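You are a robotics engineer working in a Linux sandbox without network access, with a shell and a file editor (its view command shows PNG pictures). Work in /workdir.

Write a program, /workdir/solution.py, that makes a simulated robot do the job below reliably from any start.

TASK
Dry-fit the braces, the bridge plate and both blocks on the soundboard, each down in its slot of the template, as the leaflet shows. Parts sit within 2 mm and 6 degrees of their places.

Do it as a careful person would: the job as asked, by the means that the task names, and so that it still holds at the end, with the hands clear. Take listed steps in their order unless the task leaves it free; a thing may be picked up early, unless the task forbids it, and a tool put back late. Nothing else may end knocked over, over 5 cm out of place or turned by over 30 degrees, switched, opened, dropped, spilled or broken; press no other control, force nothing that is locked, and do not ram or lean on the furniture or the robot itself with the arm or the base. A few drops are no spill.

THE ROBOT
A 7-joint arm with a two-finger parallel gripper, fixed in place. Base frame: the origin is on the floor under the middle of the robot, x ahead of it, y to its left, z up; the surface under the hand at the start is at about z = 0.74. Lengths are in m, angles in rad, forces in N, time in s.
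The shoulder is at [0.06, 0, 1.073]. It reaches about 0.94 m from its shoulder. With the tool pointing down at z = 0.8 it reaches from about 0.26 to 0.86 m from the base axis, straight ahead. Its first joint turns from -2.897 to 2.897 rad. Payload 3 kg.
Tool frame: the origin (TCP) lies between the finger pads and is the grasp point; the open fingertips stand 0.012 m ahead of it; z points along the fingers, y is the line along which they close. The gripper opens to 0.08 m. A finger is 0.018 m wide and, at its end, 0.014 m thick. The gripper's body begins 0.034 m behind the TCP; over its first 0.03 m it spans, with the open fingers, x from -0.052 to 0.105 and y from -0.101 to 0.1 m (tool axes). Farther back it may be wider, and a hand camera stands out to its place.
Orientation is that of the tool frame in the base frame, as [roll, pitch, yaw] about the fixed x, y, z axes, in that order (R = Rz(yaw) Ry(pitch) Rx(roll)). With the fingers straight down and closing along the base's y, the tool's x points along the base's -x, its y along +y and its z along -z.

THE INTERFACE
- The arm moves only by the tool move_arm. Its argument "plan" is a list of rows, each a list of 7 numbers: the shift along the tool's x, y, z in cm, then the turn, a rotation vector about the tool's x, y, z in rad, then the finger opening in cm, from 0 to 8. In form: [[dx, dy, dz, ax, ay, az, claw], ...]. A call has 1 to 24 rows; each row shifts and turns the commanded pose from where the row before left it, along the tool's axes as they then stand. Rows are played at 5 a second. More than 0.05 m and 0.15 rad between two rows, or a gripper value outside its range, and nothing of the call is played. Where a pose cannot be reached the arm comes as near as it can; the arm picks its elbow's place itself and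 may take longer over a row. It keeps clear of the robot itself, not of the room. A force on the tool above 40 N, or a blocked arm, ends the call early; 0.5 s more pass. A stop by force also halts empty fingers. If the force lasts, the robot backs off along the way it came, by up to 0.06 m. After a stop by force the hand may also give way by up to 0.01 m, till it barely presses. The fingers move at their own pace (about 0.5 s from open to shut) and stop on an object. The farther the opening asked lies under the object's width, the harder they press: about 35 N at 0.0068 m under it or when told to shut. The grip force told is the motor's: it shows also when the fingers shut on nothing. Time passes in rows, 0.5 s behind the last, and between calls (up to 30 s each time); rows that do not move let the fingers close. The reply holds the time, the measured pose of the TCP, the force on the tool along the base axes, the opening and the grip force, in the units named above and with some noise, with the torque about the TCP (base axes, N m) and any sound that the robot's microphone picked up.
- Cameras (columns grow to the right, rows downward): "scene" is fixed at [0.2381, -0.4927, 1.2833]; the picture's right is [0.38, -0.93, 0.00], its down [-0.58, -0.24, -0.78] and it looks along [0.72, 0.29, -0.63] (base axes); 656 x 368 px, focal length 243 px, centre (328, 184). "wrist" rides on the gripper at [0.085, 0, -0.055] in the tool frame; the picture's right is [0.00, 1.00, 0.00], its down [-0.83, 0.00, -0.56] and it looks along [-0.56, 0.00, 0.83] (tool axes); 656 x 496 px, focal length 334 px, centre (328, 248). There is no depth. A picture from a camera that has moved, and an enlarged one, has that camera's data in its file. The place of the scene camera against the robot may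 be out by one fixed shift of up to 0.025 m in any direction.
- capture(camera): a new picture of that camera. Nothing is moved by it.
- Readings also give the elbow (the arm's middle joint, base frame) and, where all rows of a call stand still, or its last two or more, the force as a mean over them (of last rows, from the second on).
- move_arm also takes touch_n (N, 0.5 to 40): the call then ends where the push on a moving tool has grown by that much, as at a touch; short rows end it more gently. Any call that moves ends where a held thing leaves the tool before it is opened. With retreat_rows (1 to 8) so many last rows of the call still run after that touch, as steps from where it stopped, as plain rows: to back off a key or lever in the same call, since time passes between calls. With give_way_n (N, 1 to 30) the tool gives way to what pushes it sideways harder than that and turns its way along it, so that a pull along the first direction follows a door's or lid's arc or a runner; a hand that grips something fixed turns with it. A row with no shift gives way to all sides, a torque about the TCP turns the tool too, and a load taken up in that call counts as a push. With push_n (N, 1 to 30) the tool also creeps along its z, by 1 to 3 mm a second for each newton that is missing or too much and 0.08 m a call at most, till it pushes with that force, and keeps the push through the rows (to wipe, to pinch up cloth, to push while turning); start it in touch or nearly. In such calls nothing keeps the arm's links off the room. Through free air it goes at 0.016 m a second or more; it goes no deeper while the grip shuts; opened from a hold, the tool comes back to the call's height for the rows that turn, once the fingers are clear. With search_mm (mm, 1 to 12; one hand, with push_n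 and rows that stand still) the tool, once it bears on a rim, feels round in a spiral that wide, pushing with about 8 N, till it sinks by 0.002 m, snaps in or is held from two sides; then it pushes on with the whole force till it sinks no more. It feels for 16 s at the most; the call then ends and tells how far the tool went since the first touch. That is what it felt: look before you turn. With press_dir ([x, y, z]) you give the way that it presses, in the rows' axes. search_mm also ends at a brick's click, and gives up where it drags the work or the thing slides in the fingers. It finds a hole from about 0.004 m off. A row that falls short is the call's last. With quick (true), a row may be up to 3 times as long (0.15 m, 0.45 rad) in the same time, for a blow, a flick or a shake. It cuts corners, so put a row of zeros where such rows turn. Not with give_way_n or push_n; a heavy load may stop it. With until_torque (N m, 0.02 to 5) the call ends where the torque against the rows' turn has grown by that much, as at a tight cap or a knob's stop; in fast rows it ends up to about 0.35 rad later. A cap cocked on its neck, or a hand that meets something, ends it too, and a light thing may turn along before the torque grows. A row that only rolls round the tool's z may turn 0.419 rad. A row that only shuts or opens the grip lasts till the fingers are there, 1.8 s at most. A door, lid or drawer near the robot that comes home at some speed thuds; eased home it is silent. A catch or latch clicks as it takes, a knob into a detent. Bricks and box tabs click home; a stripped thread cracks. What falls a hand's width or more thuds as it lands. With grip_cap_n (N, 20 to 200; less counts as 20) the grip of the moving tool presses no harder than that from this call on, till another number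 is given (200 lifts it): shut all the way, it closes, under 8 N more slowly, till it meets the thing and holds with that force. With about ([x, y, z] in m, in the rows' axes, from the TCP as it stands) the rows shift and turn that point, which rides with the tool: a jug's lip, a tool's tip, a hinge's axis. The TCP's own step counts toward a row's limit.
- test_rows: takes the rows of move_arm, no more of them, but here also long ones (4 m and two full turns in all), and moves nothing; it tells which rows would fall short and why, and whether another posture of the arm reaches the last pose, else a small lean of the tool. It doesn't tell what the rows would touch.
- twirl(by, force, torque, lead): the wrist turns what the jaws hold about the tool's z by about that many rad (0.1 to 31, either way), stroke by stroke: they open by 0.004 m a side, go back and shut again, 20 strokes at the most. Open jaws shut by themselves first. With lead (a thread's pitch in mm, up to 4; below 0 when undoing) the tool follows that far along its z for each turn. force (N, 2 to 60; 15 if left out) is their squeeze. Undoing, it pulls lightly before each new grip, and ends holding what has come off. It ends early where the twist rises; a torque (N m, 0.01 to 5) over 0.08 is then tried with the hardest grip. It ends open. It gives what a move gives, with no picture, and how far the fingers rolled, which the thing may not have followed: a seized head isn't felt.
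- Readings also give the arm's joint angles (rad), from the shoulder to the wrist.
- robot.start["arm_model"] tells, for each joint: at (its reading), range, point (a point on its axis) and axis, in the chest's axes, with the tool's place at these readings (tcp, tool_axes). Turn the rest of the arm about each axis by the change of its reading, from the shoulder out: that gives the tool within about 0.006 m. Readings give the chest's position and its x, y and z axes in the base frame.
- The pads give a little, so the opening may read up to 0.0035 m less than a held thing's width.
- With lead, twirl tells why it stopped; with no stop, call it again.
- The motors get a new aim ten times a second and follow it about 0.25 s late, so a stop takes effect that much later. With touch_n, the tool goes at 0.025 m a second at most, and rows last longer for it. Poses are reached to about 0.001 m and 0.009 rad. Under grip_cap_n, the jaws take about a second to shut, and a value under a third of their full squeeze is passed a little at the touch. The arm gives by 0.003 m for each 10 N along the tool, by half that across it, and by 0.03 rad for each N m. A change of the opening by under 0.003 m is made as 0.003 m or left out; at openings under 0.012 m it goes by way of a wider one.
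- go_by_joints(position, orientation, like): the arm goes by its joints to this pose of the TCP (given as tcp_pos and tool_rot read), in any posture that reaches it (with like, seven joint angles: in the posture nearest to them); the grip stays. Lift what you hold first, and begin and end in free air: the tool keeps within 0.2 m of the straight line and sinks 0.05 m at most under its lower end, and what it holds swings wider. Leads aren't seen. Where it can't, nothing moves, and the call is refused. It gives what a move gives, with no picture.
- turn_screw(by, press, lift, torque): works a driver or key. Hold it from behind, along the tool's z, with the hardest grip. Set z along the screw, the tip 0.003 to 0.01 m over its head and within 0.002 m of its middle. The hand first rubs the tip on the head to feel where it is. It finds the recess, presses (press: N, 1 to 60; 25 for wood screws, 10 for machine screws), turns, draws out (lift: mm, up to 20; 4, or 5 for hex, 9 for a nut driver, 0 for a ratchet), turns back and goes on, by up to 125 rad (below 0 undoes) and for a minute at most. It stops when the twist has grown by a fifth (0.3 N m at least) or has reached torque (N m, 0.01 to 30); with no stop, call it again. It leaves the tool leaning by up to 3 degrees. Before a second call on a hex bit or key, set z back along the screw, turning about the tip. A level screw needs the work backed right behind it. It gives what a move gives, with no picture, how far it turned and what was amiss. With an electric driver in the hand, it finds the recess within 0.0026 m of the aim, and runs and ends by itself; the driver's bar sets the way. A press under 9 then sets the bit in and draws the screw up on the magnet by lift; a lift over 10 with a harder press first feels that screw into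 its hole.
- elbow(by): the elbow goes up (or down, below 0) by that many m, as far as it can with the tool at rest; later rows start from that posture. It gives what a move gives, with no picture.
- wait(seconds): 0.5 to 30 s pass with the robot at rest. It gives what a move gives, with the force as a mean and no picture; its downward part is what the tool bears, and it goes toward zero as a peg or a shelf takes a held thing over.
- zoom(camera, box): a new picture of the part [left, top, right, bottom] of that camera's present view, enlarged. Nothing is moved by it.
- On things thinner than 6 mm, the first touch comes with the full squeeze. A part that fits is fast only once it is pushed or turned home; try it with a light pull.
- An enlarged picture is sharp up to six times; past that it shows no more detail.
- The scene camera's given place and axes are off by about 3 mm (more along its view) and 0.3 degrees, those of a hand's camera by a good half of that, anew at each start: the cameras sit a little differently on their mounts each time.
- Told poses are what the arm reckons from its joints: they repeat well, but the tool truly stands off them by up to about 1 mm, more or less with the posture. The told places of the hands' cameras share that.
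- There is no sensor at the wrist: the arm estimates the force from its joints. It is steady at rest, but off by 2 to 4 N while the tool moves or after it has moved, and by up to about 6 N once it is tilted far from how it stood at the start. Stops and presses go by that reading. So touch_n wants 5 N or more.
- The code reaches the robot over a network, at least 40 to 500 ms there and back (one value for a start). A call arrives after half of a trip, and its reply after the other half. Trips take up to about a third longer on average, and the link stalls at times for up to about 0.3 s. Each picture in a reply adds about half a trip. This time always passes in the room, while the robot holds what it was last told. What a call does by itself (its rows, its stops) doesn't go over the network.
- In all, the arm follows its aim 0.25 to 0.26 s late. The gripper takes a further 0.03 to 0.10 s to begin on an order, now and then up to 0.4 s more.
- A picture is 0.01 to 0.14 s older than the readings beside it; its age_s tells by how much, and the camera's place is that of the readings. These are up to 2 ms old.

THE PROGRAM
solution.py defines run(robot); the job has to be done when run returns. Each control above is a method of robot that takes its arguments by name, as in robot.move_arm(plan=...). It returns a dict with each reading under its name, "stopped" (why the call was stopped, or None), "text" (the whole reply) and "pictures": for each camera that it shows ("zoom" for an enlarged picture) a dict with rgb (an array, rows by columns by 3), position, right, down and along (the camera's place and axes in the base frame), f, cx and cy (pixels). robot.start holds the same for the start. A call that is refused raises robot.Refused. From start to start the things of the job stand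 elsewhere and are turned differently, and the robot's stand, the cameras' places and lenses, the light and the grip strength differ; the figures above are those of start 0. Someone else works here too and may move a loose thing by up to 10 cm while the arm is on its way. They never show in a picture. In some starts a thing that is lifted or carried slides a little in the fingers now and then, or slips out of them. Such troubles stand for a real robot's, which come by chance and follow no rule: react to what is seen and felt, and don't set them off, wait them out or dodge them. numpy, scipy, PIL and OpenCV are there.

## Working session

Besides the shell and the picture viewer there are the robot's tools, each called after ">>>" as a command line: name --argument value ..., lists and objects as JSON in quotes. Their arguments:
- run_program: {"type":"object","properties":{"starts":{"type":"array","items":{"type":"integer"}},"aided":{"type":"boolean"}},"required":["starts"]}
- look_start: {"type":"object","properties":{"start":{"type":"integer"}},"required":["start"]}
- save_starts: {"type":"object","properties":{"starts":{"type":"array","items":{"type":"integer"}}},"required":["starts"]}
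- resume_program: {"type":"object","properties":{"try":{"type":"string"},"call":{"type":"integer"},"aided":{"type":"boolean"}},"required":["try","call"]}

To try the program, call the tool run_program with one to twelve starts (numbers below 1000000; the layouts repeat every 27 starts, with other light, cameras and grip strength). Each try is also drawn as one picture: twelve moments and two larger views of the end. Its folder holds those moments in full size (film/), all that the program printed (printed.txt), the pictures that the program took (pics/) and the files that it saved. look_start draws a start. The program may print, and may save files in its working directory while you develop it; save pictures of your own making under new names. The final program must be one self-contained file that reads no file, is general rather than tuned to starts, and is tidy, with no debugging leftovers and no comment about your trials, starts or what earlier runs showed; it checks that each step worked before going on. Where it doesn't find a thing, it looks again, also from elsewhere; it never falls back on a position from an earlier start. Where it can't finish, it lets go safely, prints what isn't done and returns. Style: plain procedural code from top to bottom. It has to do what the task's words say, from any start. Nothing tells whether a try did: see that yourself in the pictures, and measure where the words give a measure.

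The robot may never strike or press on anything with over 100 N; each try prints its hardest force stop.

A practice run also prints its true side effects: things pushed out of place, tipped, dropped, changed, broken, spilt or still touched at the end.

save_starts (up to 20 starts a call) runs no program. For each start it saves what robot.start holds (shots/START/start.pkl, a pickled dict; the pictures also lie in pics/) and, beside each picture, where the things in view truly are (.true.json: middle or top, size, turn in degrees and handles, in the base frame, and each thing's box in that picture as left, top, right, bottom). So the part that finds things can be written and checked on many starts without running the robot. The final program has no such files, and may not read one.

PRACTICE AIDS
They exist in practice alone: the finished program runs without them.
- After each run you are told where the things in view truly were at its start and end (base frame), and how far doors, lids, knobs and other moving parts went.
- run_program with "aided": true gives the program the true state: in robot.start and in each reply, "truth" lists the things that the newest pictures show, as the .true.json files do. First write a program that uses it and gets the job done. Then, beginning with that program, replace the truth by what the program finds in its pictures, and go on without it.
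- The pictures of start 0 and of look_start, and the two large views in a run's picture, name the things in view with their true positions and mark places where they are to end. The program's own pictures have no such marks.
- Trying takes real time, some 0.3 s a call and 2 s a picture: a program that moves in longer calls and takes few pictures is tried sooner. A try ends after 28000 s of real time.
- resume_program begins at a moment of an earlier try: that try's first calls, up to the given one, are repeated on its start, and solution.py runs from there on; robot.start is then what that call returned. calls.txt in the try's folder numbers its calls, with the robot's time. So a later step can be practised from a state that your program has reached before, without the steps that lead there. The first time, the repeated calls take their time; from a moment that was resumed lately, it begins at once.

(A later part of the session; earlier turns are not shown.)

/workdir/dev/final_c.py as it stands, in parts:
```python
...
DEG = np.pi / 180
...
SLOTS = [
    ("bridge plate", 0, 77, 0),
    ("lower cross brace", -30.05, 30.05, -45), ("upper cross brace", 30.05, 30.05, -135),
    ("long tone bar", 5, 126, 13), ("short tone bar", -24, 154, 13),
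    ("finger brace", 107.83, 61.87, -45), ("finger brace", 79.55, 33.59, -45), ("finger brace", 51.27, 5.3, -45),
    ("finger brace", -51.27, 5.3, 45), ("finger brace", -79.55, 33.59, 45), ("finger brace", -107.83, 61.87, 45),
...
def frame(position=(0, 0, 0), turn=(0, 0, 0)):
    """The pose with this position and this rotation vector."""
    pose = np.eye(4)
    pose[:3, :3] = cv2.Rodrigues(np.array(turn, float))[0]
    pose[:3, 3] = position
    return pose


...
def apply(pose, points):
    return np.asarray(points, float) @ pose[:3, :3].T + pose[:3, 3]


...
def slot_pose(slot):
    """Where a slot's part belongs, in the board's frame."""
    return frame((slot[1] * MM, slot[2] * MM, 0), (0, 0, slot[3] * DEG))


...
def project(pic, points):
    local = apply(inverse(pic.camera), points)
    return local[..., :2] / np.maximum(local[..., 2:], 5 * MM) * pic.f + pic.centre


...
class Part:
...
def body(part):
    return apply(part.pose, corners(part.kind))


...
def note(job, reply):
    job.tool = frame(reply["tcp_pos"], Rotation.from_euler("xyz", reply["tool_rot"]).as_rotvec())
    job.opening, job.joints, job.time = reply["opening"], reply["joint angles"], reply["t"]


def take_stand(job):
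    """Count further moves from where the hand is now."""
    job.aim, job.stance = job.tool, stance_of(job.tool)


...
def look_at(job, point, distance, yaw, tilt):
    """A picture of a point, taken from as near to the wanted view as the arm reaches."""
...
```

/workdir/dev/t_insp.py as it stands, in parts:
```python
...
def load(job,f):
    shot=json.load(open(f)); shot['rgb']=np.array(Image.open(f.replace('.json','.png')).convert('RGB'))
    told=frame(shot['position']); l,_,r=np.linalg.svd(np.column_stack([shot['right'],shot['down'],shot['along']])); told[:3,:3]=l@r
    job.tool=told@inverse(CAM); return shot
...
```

View /workdir/dev/final_sheet.png

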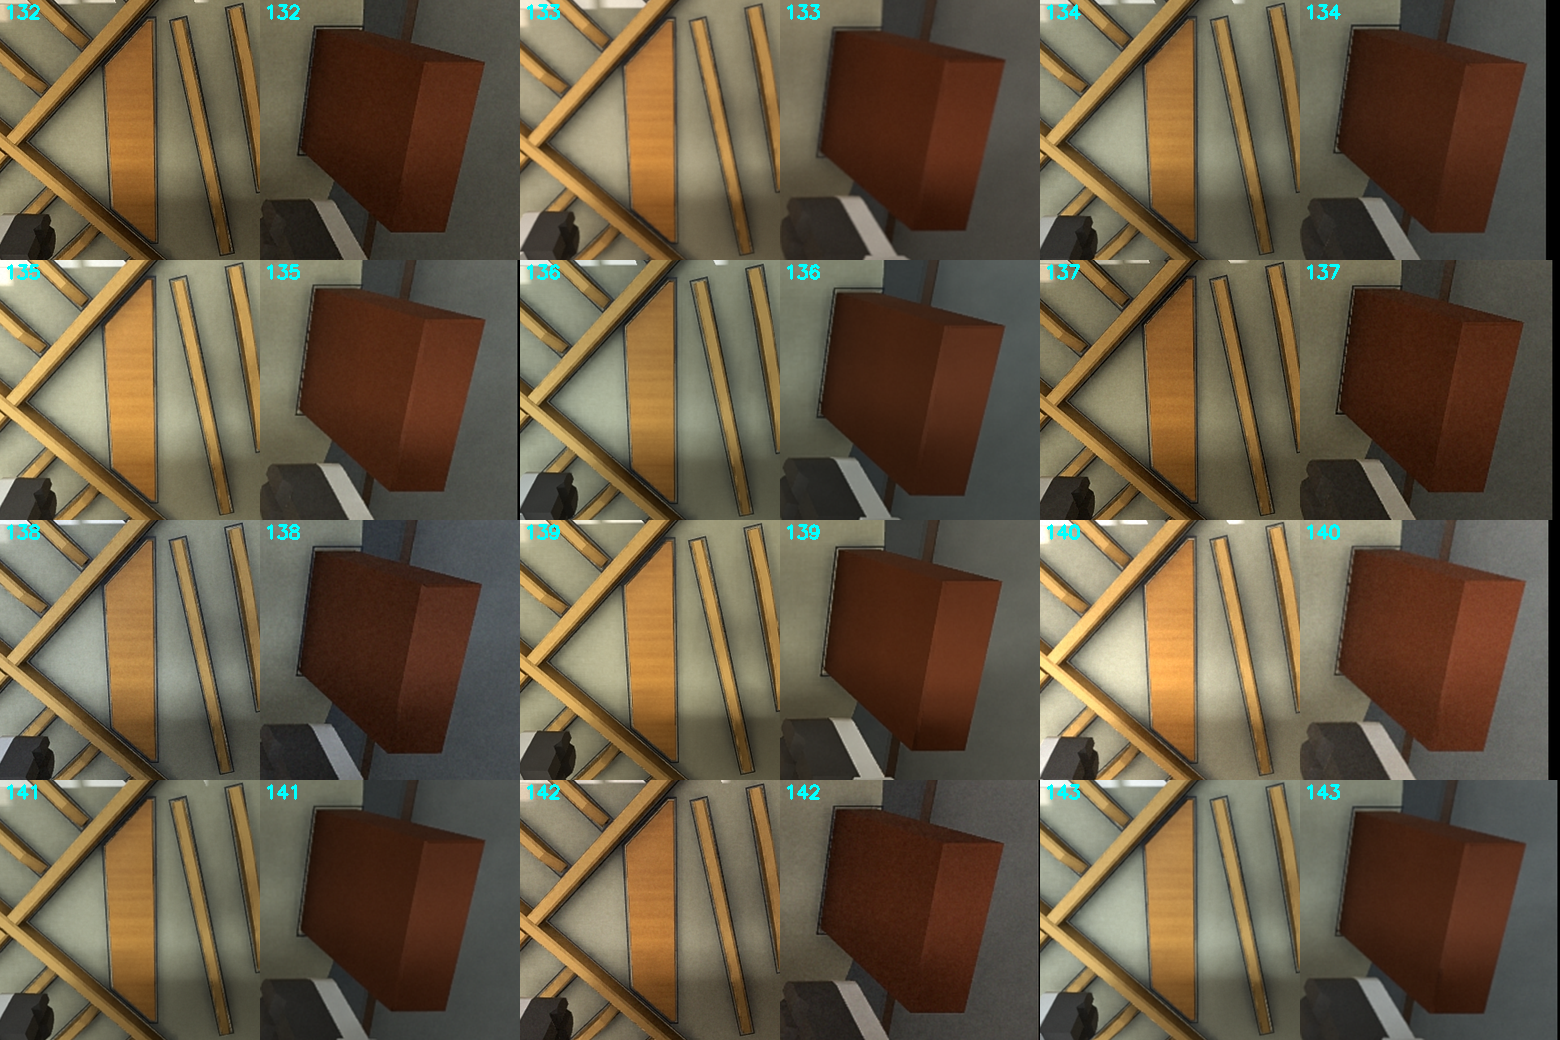

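View /workdir/dev/rec_081.png

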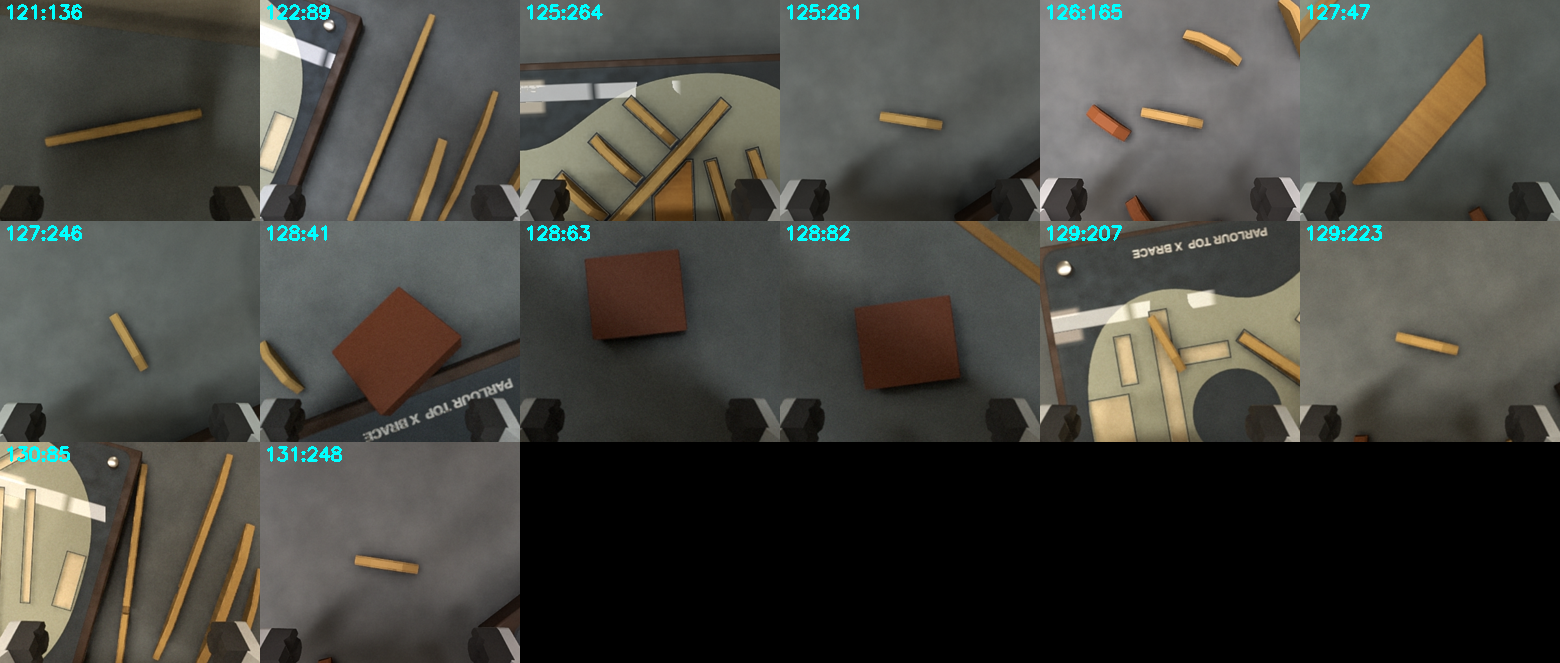

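View /workdir/dev/rec_082.png

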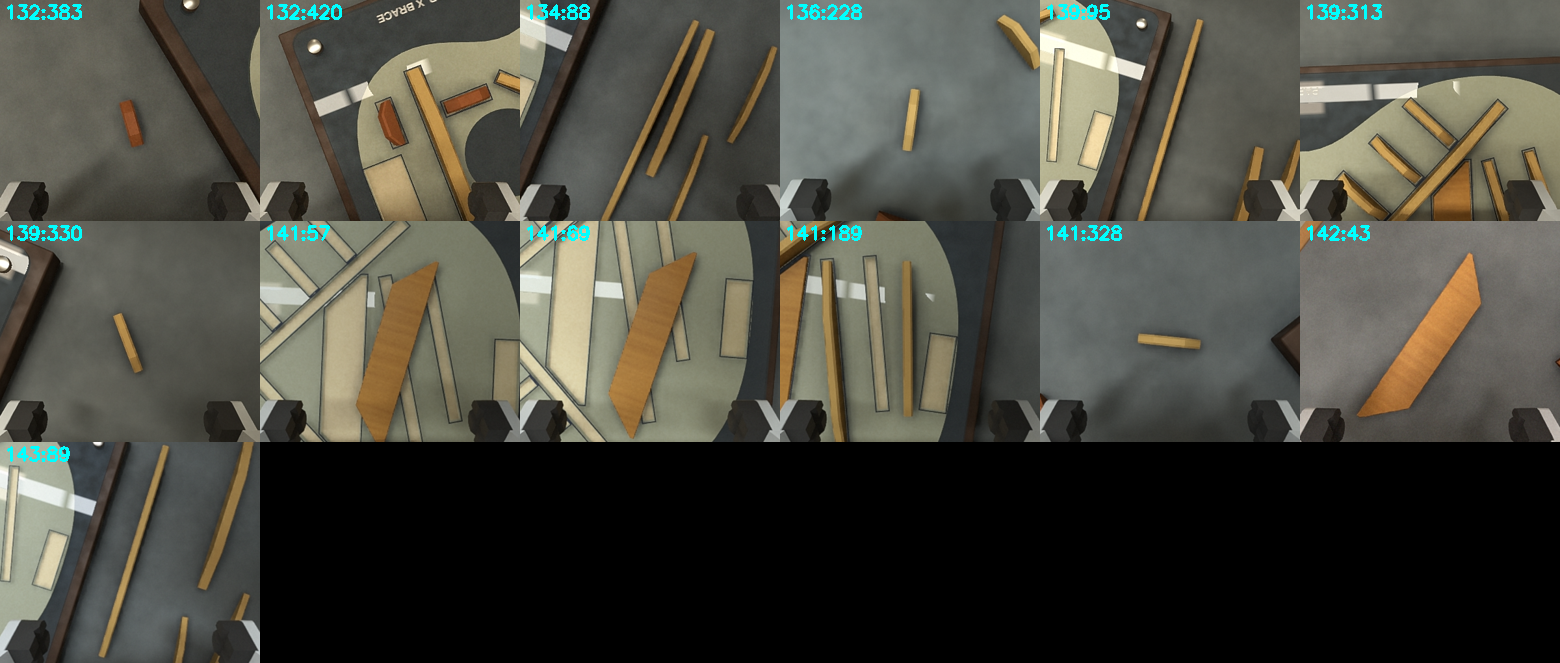

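```bash
cd /workdir; tail -3 runs/081_start128/calls.txt; f=$(ls shots/*/pics/*scene.true.json | head -1); python3 -c "
import json,sys
d=json.load(open('$f')); print(json.dumps(d)[:700])"; grep -rhi -o ".\{60\}\(upside\|tilt\|tipped\|lean\).\{60\}" runs/*/printed.txt | head -5; grep -n "truth" dev/x_debug.py | head; md5sum solution.py dev/final_c.py
```

```text
416 1014.8 s move_arm
417 1014.9 s capture
418 1019.7 s move_arm
{"time_s": 0.0, "things": [{"name": "lower cross brace", "centre": [0.686, 0.226, 0.748], "size": [0.255, 0.008, 0.015], "yaw": -2.0, "tilt": 0, "foot_top_z": [0.74, 0.755], "box": [156, 160, 215, 200]}, {"name": "upper cross brace", "centre": [0.714, 0.257, 0.747], "size": [0.255, 0.008, 0.015], "yaw": 0.0, "tilt": 0, "foot_top_z": [0.74, 0.755], "box": [158, 157, 208, 192]}, {"name": "transverse bar", "centre": [0.781, 0.196, 0.747], "size": [0.18, 0.011, 0.015], "yaw": 1.0, "tilt": 0, "foot_top_z": [0.74, 0.755], "box": [195, 154, 231, 179]}, {"name": "long tone bar", "centre": [0.578, 0.323, 0.746], "size": [0.165, 0.007, 0.013], "yaw": 7.0, "tilt": 0, "foot_top_z": [0.74, 0.753], "box":
0.226, 0.748], 'size': [0.255, 0.008, 0.015], 'yaw': -2.0, 'tilt': 0, 'foot_top_z': [0.74, 0.755]}, {'name': 'upper cross br
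 0.257, 0.747], 'size': [0.255, 0.008, 0.015], 'yaw': 0.0, 'tilt': 0, 'foot_top_z': [0.74, 0.755]}, {'name': 'transverse bar
, 0.196, 0.747], 'size': [0.18, 0.011, 0.015], 'yaw': 1.0, 'tilt': 0, 'foot_top_z': [0.74, 0.755]}, {'name': 'long tone bar'
 0.323, 0.746], 'size': [0.165, 0.007, 0.013], 'yaw': 7.0, 'tilt': 0, 'foot_top_z': [0.74, 0.753]}, {'name': 'short tone bar
0.387, 0.746], 'size': [0.12, 0.007, 0.013], 'yaw': -23.0, 'tilt': 0, 'foot_top_z': [0.74, 0.753]}, {'name': 'finger brace',
9:            near = sorted(_truth[0] or [], key=lambda t: np.linalg.norm(np.array(t["centre"])[:2] - it.pose[:2, 3]))[:1]
20:_snap, _log, _calls, _file, _truth = snap, [], [0], [], [None]
28:    _log.append(dict(call=_calls[0], told=pic.told, tool=job.tool, opening=job.opening, mount=job.mount, white=job.white, board=job.board, riser=job.riser, grip=job.grip, truth=_truth[0],
57:                _truth[0] = r.get("truth")
5dd2a697b2197fcb3876342560ee85cb  solution.py
5dd2a697b2197fcb3876342560ee85cb  dev/final_c.py
```

View /workdir/runs/081_start128/film.png

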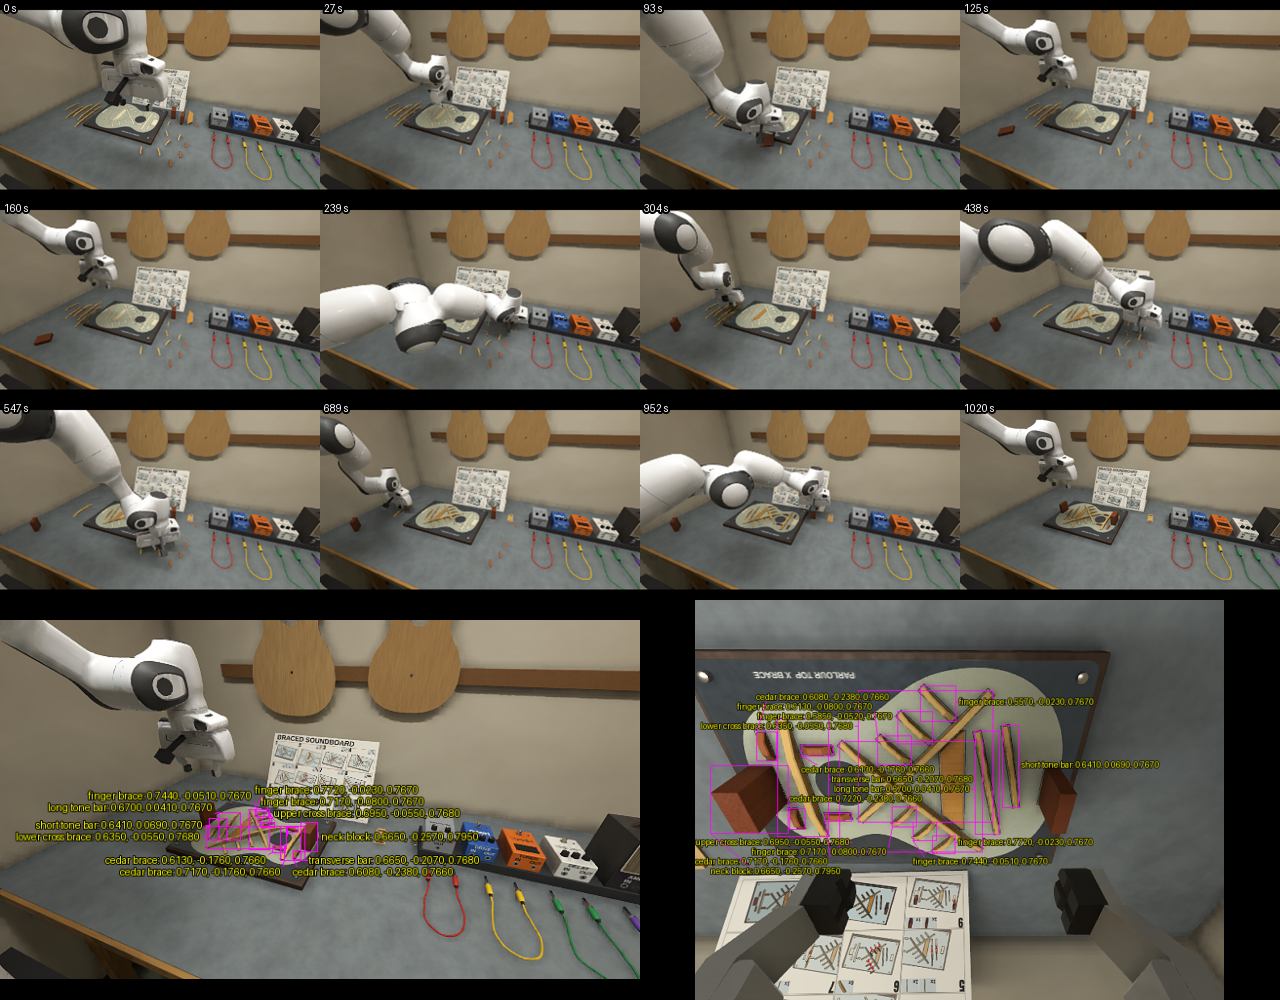

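```bash
cd /workdir; grep capture runs/081_start128/calls.txt | tail -6; cat > solution.py <<'EOF'
def run(robot):
    for thing in robot.capture(camera="wrist")["truth"]:
        print({k: v for k, v in thing.items() if k != "box"})
EOF
```

```text
398 979.9 s capture
404 993.3 s capture
411 1006.1 s capture
413 1010.1 s capture
415 1012.4 s capture
417 1014.9 s capture
```

>>> resume_program --try "081_start128" --call 411 --aided true

```text
start 128: the program ran to its end; ended at 1006 s after 1 calls; force stops 0; side effects: none; picture: runs/083_start128/film.png
truly, at the start (base frame, m): lower cross brace middle [0.603, 0.204, 0.748], turned 4.0 degrees; upper cross brace middle [0.659, 0.247, 0.747], turned 4.0 degrees; transverse bar middle [0.642, 0.302, 0.747], turned 1.0 degrees; long tone bar middle [0.601, 0.336, 0.746], turned 5.0 degrees; short tone bar middle [0.65, 0.418, 0.746], turned -3.0 degrees; finger brace middle [0.46, -0.265, 0.746], turned 19.0 degrees; finger brace middle [0.617, -0.35, 0.746], turned 30.0 degrees; finger brace middle [0.481, -0.351, 0.746], turned 34.0 degrees; finger brace middle [0.708, -0.339, 0.746], turned -4.0 degrees; finger brace middle [0.551, -0.378, 0.746], turned -21.0 degrees; finger brace middle [0.611, -0.429, 0.746], turned -5.0 degrees; cedar brace middle [0.502, -0.454, 0.745], turned 14.0 degrees; cedar brace middle [0.754, -0.505, 0.745], turned 0.0 degrees; cedar brace middle [0.44, -0.422, 0.745], turned 20.0 degrees; cedar brace middle [0.57, -0.471, 0.745], turned 10.0 degrees; neck block middle [0.793, -0.347, 0.774], turned -80.0 degrees
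truly, at the end (base frame, m): lower cross brace middle [0.635, -0.055, 0.768], turned -45.0 degrees; upper cross brace middle [0.695, -0.055, 0.768], turned -135.0 degrees; transverse bar middle [0.665, -0.207, 0.768], turned 0.0 degrees; long tone bar middle [0.67, 0.041, 0.767], turned 13.0 degrees; short tone bar middle [0.641, 0.069, 0.767], turned 13.0 degrees; finger brace middle [0.717, -0.08, 0.767], turned -45.0 degrees; finger brace middle [0.557, -0.023, 0.767], turned 45.0 degrees; finger brace middle [0.744, -0.051, 0.767], turned -46.0 degrees; finger brace middle [0.772, -0.023, 0.767], turned -45.0 degrees; cedar brace middle [0.613, -0.176, 0.766], turned 90.0 degrees; cedar brace middle [0.608, -0.238, 0.766], turned 0.0 degrees; cedar brace middle [0.717, -0.176, 0.766], turned 90.0 degrees; neck block middle [0.665, -0.257, 0.795], turned -90.0 degrees; tail block middle [0.665, 0.122, 0.795], turned -90.0 degrees; bridge plate middle [0.665, -0.008, 0.762], turned -90.0 degrees; leaflet middle [0.96, -0.189, 0.873], turned -88.0 degrees
{'name': 'lower cross brace', 'centre': [0.635, -0.055, 0.768], 'size': [0.255, 0.008, 0.015], 'yaw': -45.0, 'tilt': 0, 'foot_top_z': [0.761, 0.776]}
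{'name': 'upper cross brace', 'centre': [0.695, -0.055, 0.768], 'size': [0.255, 0.008, 0.015], 'yaw': -135.0, 'tilt': 0, 'foot_top_z': [0.761, 0.776]}
{'name': 'transverse bar', 'centre': [0.665, -0.207, 0.768], 'size': [0.18, 0.011, 0.015], 'yaw': 0.0, 'tilt': 0, 'foot_top_z': [0.761, 0.776]}
{'name': 'long tone bar', 'centre': [0.67, 0.041, 0.767], 'size': [0.165, 0.007, 0.013], 'yaw': 13.0, 'tilt': 0, 'foot_top_z': [0.761, 0.774]}
{'name': 'short tone bar', 'centre': [0.641, 0.069, 0.767], 'size': [0.12, 0.007, 0.013], 'yaw': 13.0, 'tilt': 0, 'foot_top_z': [0.761, 0.774]}
{'name': 'finger brace', 'centre': [0.585, -0.052, 0.767], 'size': [0.048, 0.007, 0.012], 'yaw': 45.0, 'tilt': 0, 'foot_top_z': [0.761, 0.773]}
{'name': 'finger brace', 'centre': [0.613, -0.08, 0.767], 'size': [0.048, 0.007, 0.012], 'yaw': 45.0, 'tilt': 0, 'foot_top_z': [0.761, 0.773]}
{'name': 'finger brace', 'centre': [0.717, -0.08, 0.767], 'size': [0.048, 0.007, 0.012], 'yaw': -45.0, 'tilt': 0, 'foot_top_z': [0.761, 0.773]}
{'name': 'finger brace', 'centre': [0.557, -0.023, 0.767], 'size': [0.048, 0.007, 0.012], 'yaw': 45.0, 'tilt': 0, 'foot_top_z': [0.761, 0.773]}
{'name': 'finger brace', 'centre': [0.744, -0.051, 0.767], 'size': [0.048, 0.007, 0.012], 'yaw': -46.0, 'tilt': 0, 'foot_top_z': [0.761, 0.773]}
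{'name': 'finger brace', 'centre': [0.772, -0.023, 0.767], 'size': [0.048, 0.007, 0.012], 'yaw': -45.0, 'tilt': 0, 'foot_top_z': [0.761, 0.773]}
{'name': 'cedar brace', 'centre': [0.613, -0.176, 0.766], 'size': [0.036, 0.01, 0.011], 'yaw': 90.0, 'tilt': 0, 'foot_top_z': [0.761, 0.772]}
{'name': 'cedar brace', 'centre': [0.722, -0.238, 0.766], 'size': [0.036, 0.01, 0.011], 'yaw': 0.0, 'tilt': 0, 'foot_top_z': [0.761, 0.772]}
{'name': 'cedar brace', 'centre': [0.717, -0.176, 0.766], 'size': [0.036, 0.01, 0.011], 'yaw': 90.0, 'tilt': 0, 'foot_top_z': [0.761, 0.772]}
{'name': 'neck block', 'centre': [0.665, -0.257, 0.795], 'size': [0.03, 0.058, 0.068], 'yaw': -90.0, 'tilt': 0, 'foot_top_z': [0.761, 0.829]}
{'name': 'tail block', 'centre': [0.665, 0.122, 0.795], 'size': [0.018, 0.058, 0.068], 'yaw': -90.0, 'tilt': 180, 'foot_top_z': [0.761, 0.829]}
```

```bash
cd /workdir; cp dev/final_c.py solution.py; md5sum solution.py runs/082_start143/solution.py
```

```text
5dd2a697b2197fcb3876342560ee85cb  solution.py
5dd2a697b2197fcb3876342560ee85cb  runs/082_start143/solution.py
```

```bash
cd /workdir; python3 - <<'EOF'
s=open('dev/final_c.py').read()
s=s[:s.index("def run(robot):")]+'''def run(robot):
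    from PIL import Image
    job = new_job_resumed(robot)
    job.board = frame((0.665, -0.085, 0.7612))
    job.parts = [Part(s[0], job.board @ slot_pose(s), s) for s in SLOTS]
    for part in job.parts[:-3:-1]:
        for k, (yaw, tilt, d) in enumerate(((0, 0, 0.16), (0, 50, 0.17), (90 if "tail" in part.kind else -90, 55, 0.17))):
            pic = look_at(job, apply(part.pose, (0, 0, 0.068)), d, yaw * DEG, tilt * DEG)
            px = project(pic, body(part))
            c, h = (px.min(0) + px.max(0)) / 2, np.ptp(px, axis=0).max() / 2 + 8
            box = [int(max(0, c[0] - h * 1.32)), int(max(0, c[1] - h)), int(min(656, c[0] + h * 1.32)), int(min(496, c[1] + h))]
            z = robot.zoom(camera="wrist", box=box)["pictures"]["zoom"]
            Image.fromarray(z["rgb"]).save(f"z_{part.kind[:4]}_{k}.png")
            print(part.kind, k, box, z["rgb"].shape)


def new_job_resumed(robot):
    job = SimpleNamespace(robot=robot, mount=np.eye(4), white=np.ones(3, np.float32), parts=[], held=None, grip=None,
                          board=None, riser=None, claw=0.08, width=0, waiting=[], failed=[], lost_at=[], stood_at=np.zeros(3))
    note(job, robot.wait(seconds=0.5))
    take_stand(job)
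    job.shoulder = np.array([0.06, 0, 1.073])
    return job
'''
open('solution.py','w').write(s)
EOF
```

```text
(no output)
```

>>> resume_program --try "081_start128" --call 411 --aided true

```text
start 128: the program ran to its end; ended at 1036 s after 21 calls; force stops 0; side effects: none; picture: runs/084_start128/film.png
truly, at the start (base frame, m): lower cross brace middle [0.603, 0.204, 0.748], turned 4.0 degrees; upper cross brace middle [0.659, 0.247, 0.747], turned 4.0 degrees; transverse bar middle [0.642, 0.302, 0.747], turned 1.0 degrees; long tone bar middle [0.601, 0.336, 0.746], turned 5.0 degrees; short tone bar middle [0.65, 0.418, 0.746], turned -3.0 degrees; finger brace middle [0.46, -0.265, 0.746], turned 19.0 degrees; finger brace middle [0.617, -0.35, 0.746], turned 30.0 degrees; finger brace middle [0.481, -0.351, 0.746], turned 34.0 degrees; finger brace middle [0.708, -0.339, 0.746], turned -4.0 degrees; finger brace middle [0.551, -0.378, 0.746], turned -21.0 degrees; finger brace middle [0.611, -0.429, 0.746], turned -5.0 degrees; cedar brace middle [0.502, -0.454, 0.745], turned 14.0 degrees; cedar brace middle [0.754, -0.505, 0.745], turned 0.0 degrees; cedar brace middle [0.44, -0.422, 0.745], turned 20.0 degrees; cedar brace middle [0.57, -0.471, 0.745], turned 10.0 degrees; neck block middle [0.793, -0.347, 0.774], turned -80.0 degrees
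truly, at the end (base frame, m): lower cross brace middle [0.635, -0.055, 0.768], turned -45.0 degrees; upper cross brace middle [0.695, -0.055, 0.768], turned -135.0 degrees; transverse bar middle [0.665, -0.207, 0.768], turned 0.0 degrees; long tone bar middle [0.67, 0.041, 0.767], turned 13.0 degrees; short tone bar middle [0.641, 0.069, 0.767], turned 13.0 degrees; finger brace middle [0.717, -0.08, 0.767], turned -45.0 degrees; finger brace middle [0.744, -0.051, 0.767], turned -46.0 degrees; finger brace middle [0.772, -0.023, 0.767], turned -45.0 degrees; cedar brace middle [0.613, -0.176, 0.766], turned 90.0 degrees; cedar brace middle [0.608, -0.238, 0.766], turned 0.0 degrees; cedar brace middle [0.722, -0.238, 0.766], turned 0.0 degrees; cedar brace middle [0.717, -0.176, 0.766], turned 90.0 degrees; neck block middle [0.665, -0.257, 0.795], turned -90.0 degrees; tail block middle [0.665, 0.122, 0.795], turned -90.0 degrees; bridge plate middle [0.665, -0.008, 0.762], turned -90.0 degrees; leaflet middle [0.96, -0.189, 0.873], turned -88.0 degrees
tail block 0 [235, 180, 416, 316] (496, 656, 3)
tail block 1 [215, 116, 440, 287] (496, 656, 3)
tail block 2 [237, 134, 416, 270] (496, 656, 3)
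neck block 0 [237, 180, 418, 317] (496, 656, 3)
neck block 1 [217, 119, 441, 289] (496, 656, 3)
neck block 2 [238, 131, 423, 271] (496, 656, 3)
```

```bash
cd /workdir; cp dev/final_c.py solution.py; d=$(ls -d runs/084*); ls $d; python3 - <<EOF
from PIL import Image
import numpy as np
rows=[np.hstack([np.array(Image.open(f'$d/z_{n}_{k}.png').convert('RGB').resize((600,454))) for k in range(3)]) for n in ('tail','neck')]
a=np.vstack(rows).astype(float); Image.fromarray(np.uint8(np.clip(255*(a/255)**0.7,0,255))).save('dev/z.png')
EOF
```

```text
calls.txt
film
film.png
pics
printed.txt
solution.py
z_neck_0.png
z_neck_1.png
z_neck_2.png
z_tail_0.png
z_tail_1.png
z_tail_2.png
```

View /workdir/dev/z.png

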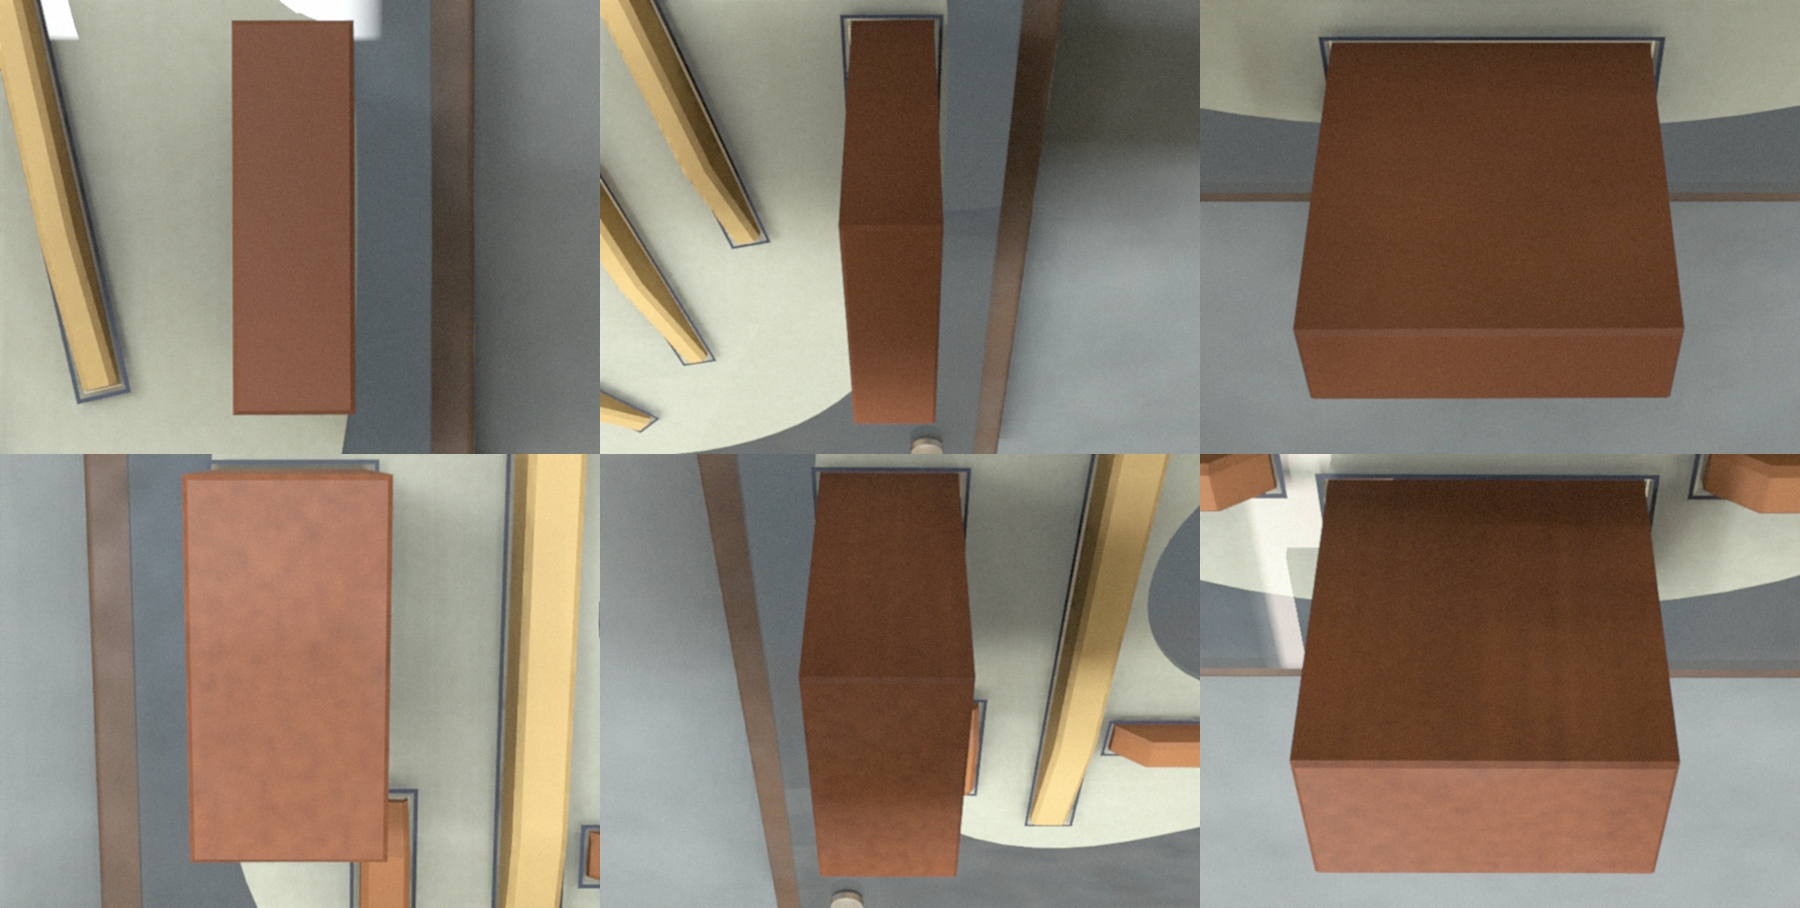

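```bash
cd /workdir; sed -n 12,100p runs/081_start128/calls.txt | tr '\n' ';' | sed 's/move_arm/m/g'; echo; python3 - <<'EOF'
import glob,json,os,cv2
import numpy as np
from PIL import Image
tiles=[]
for f in sorted(glob.glob('runs/081_start128/pics/*_wrist.json')):
    n=int(os.path.basename(f)[:3])
    if 20<n<110:
        s=json.load(open(f)); print(n,np.round(s['position'],3),np.round(s['along'],2),'down',np.round(s['down'],2))
        a=np.array(Image.open(f.replace('.json','.png')).convert('RGB').resize((400,302)))
        cv2.putText(a,str(n),(4,20),0,0.7,(0,255,255),2); tiles.append(a)
while len(tiles)%4: tiles.append(0*tiles[0])
Image.fromarray(np.vstack([np.hstack(tiles[i:i+4]) for i in range(0,len(tiles),4)])).save('dev/z.png')
EOF
```

```text
12 27.2 s m;13 27.2 s capture;14 30.9 s m;15 31.0 s capture;16 38.6 s m;17 39.8 s m;18 39.8 s capture;19 54.5 s m;20 55.4 s m;21 55.4 s capture;22 64.5 s m;23 67.0 s m;24 68.0 s m;25 69.4 s m;26 79.8 s m;27 81.1 s m;28 82.6 s m;29 85.5 s m;30 85.5 s capture;31 89.7 s m;32 89.8 s capture;33 93.4 s m;34 95.4 s m;35 98.0 s m;36 99.4 s m;37 100.8 s m;38 108.8 s m;39 110.6 s m;40 115.2 s m;41 116.0 s m;42 117.0 s m;43 118.5 s m;44 120.5 s m;45 120.6 s capture;46 125.1 s m;47 126.0 s go_by_joints;48 130.2 s m;49 130.3 s capture;50 136.8 s m;51 137.9 s m;52 139.9 s m;53 141.4 s m;54 142.6 s m;55 144.2 s m;56 149.7 s m;57 150.9 s m;58 151.9 s go_by_joints;59 155.6 s m;60 155.6 s capture;61 160.2 s m;62 161.1 s go_by_joints;63 165.1 s m;64 165.1 s capture;65 170.0 s m;66 171.9 s m;67 174.5 s m;68 175.8 s m;69 177.2 s m;70 183.1 s m;71 187.6 s m;72 188.3 s m;73 189.3 s m;74 190.8 s m;75 196.3 s m;76 197.4 s m;77 200.2 s go_by_joints;78 204.0 s m;79 204.1 s capture;80 208.7 s m;81 209.5 s go_by_joints;82 214.2 s m;83 214.2 s capture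;84 225.9 s m;85 227.6 s m;86 227.7 s capture;87 236.5 s m;88 239.0 s m;89 240.0 s m;90 241.3 s m;91 249.5 s m;92 250.4 s m;93 252.9 s m;94 253.7 s m;95 254.6 s m;96 256.2 s m;97 262.6 s m;98 266.1 s go_by_joints;99 270.9 s m;100 271.0 s capture;
23 [0.665 0.192 1.048] [ 0.    0.43 -0.9 ] down [0.   0.9  0.43]
27 [ 0.659 -0.414  0.89 ] [ 0.67 -0.01 -0.74] down [ 0.74 -0.01  0.67]
39 [ 0.615 -0.107  1.126] [ 0. -0. -1.] down [ 0.98 -0.17  0.  ]
41 [ 0.47  -0.181  0.91 ] [-0.  0. -1.] down [ 0.93 -0.36 -0.  ]
58 [0.394 0.316 1.019] [ 0.  0. -1.] down [0.78 0.63 0.  ]
63 [0.393 0.316 0.91 ] [-0.01 -0.   -1.  ] down [ 0.78  0.62 -0.01]
77 [0.372 0.29  1.02 ] [-0.  0. -1.] down [ 0.79  0.61 -0.  ]
82 [0.343 0.26  0.908] [ 0.01 -0.01 -1.  ] down [0.8 0.6 0. ]
100 [0.318 0.319 0.996] [ 0.27  0.27 -0.92] down [0.65 0.65 0.38]
105 [0.344 0.347 0.881] [ 0.4   0.4  -0.83] down [0.59 0.58 0.56]
109 [ 0.654 -0.468  0.83 ] [ 0.85  0.04 -0.53] down [0.53 0.02 0.85]
```

View /workdir/dev/z.png

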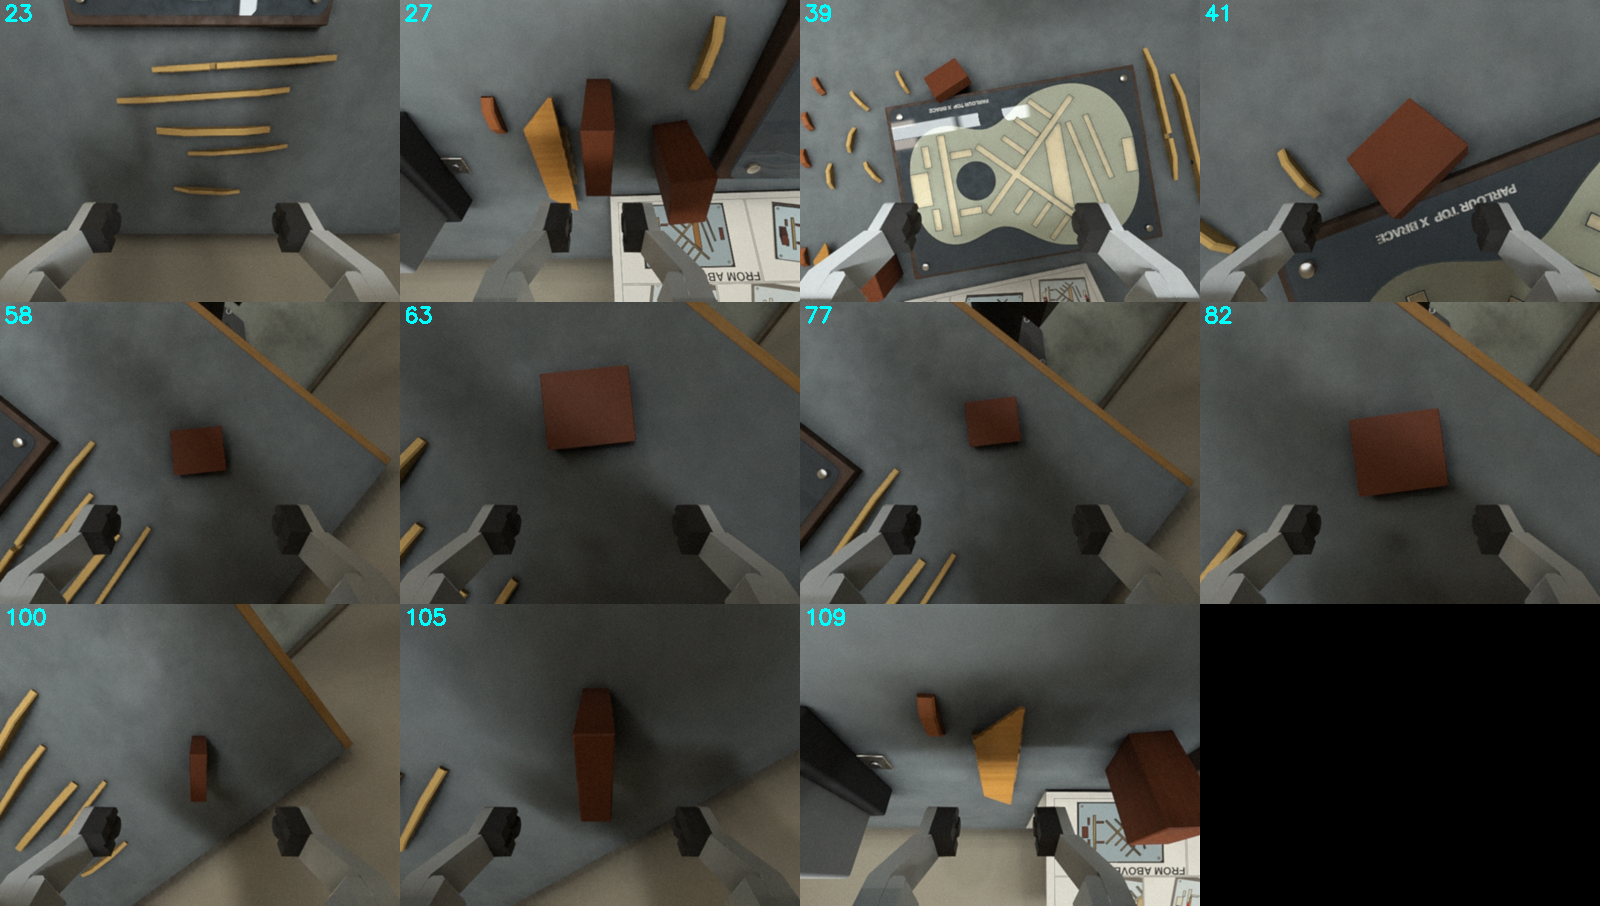

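```bash
cd /workdir; python3 - <<'EOF'
import glob,json,os,cv2
import numpy as np
from PIL import Image
tiles=[]
for run in sorted(glob.glob('runs/08[12]_*')):
    hits=[]
    for f in sorted(glob.glob(run+'/pics/*_wrist.json')):
        s=json.load(open(f)); a=np.array(s['along']); t=np.arccos(-a[2]/np.linalg.norm(a))
        if min(abs(t-0.2),abs(t-0.4))<0.009:
            n=int(os.path.basename(f)[:3]); hits.append(n)
            im=np.array(Image.open(f.replace('.json','.png')).convert('RGB').resize((260,196)))
            cv2.putText(im,f'{run[-3:]}:{n}',(4,18),0,0.6,(0,255,255),2); tiles.append(im)
    print(run,hits)
while len(tiles)%7: tiles.append(0*tiles[0])
Image.fromarray(np.vstack([np.hstack(tiles[i:i+7]) for i in range(0,len(tiles),7)])).save('dev/z.png')
EOF
grep capture runs/082_start132/calls.txt | tail -5; grep capture runs/082_start139/calls.txt | tail -5
```

```text
runs/081_start120 []
runs/081_start121 [132]
runs/081_start122 [86]
runs/081_start123 [370, 372]
runs/081_start124 [127, 363, 382, 384]
runs/081_start125 []
runs/081_start126 []
runs/081_start127 []
runs/081_start128 [100, 327, 329]
runs/081_start129 []
runs/081_start130 [83]
runs/081_start131 []
runs/082_start132 [225, 227, 249, 251, 381, 436, 438, 451, 453, 498, 500, 516, 518, 530, 532, 543, 545, 560, 562, 576, 579]
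runs/082_start133 [103, 106]
runs/082_start134 [85, 370, 372, 384, 386, 399, 401]
runs/082_start135 [134]
runs/082_start136 [208, 210]
runs/082_start137 []
runs/082_start138 []
runs/082_start139 [92, 165, 167, 184, 186, 199, 202]
runs/082_start140 [252, 254]
runs/082_start141 [84, 86, 203, 205]
runs/082_start142 [260, 263, 351, 353, 367, 369, 426]
runs/082_start143 [86]
558 1513.3 s capture
565 1527.5 s capture
567 1532.0 s capture
569 1534.9 s capture
571 1537.9 s capture
438 1271.2 s capture
447 1307.3 s capture
449 1312.2 s capture
451 1315.5 s capture
453 1318.7 s capture
```

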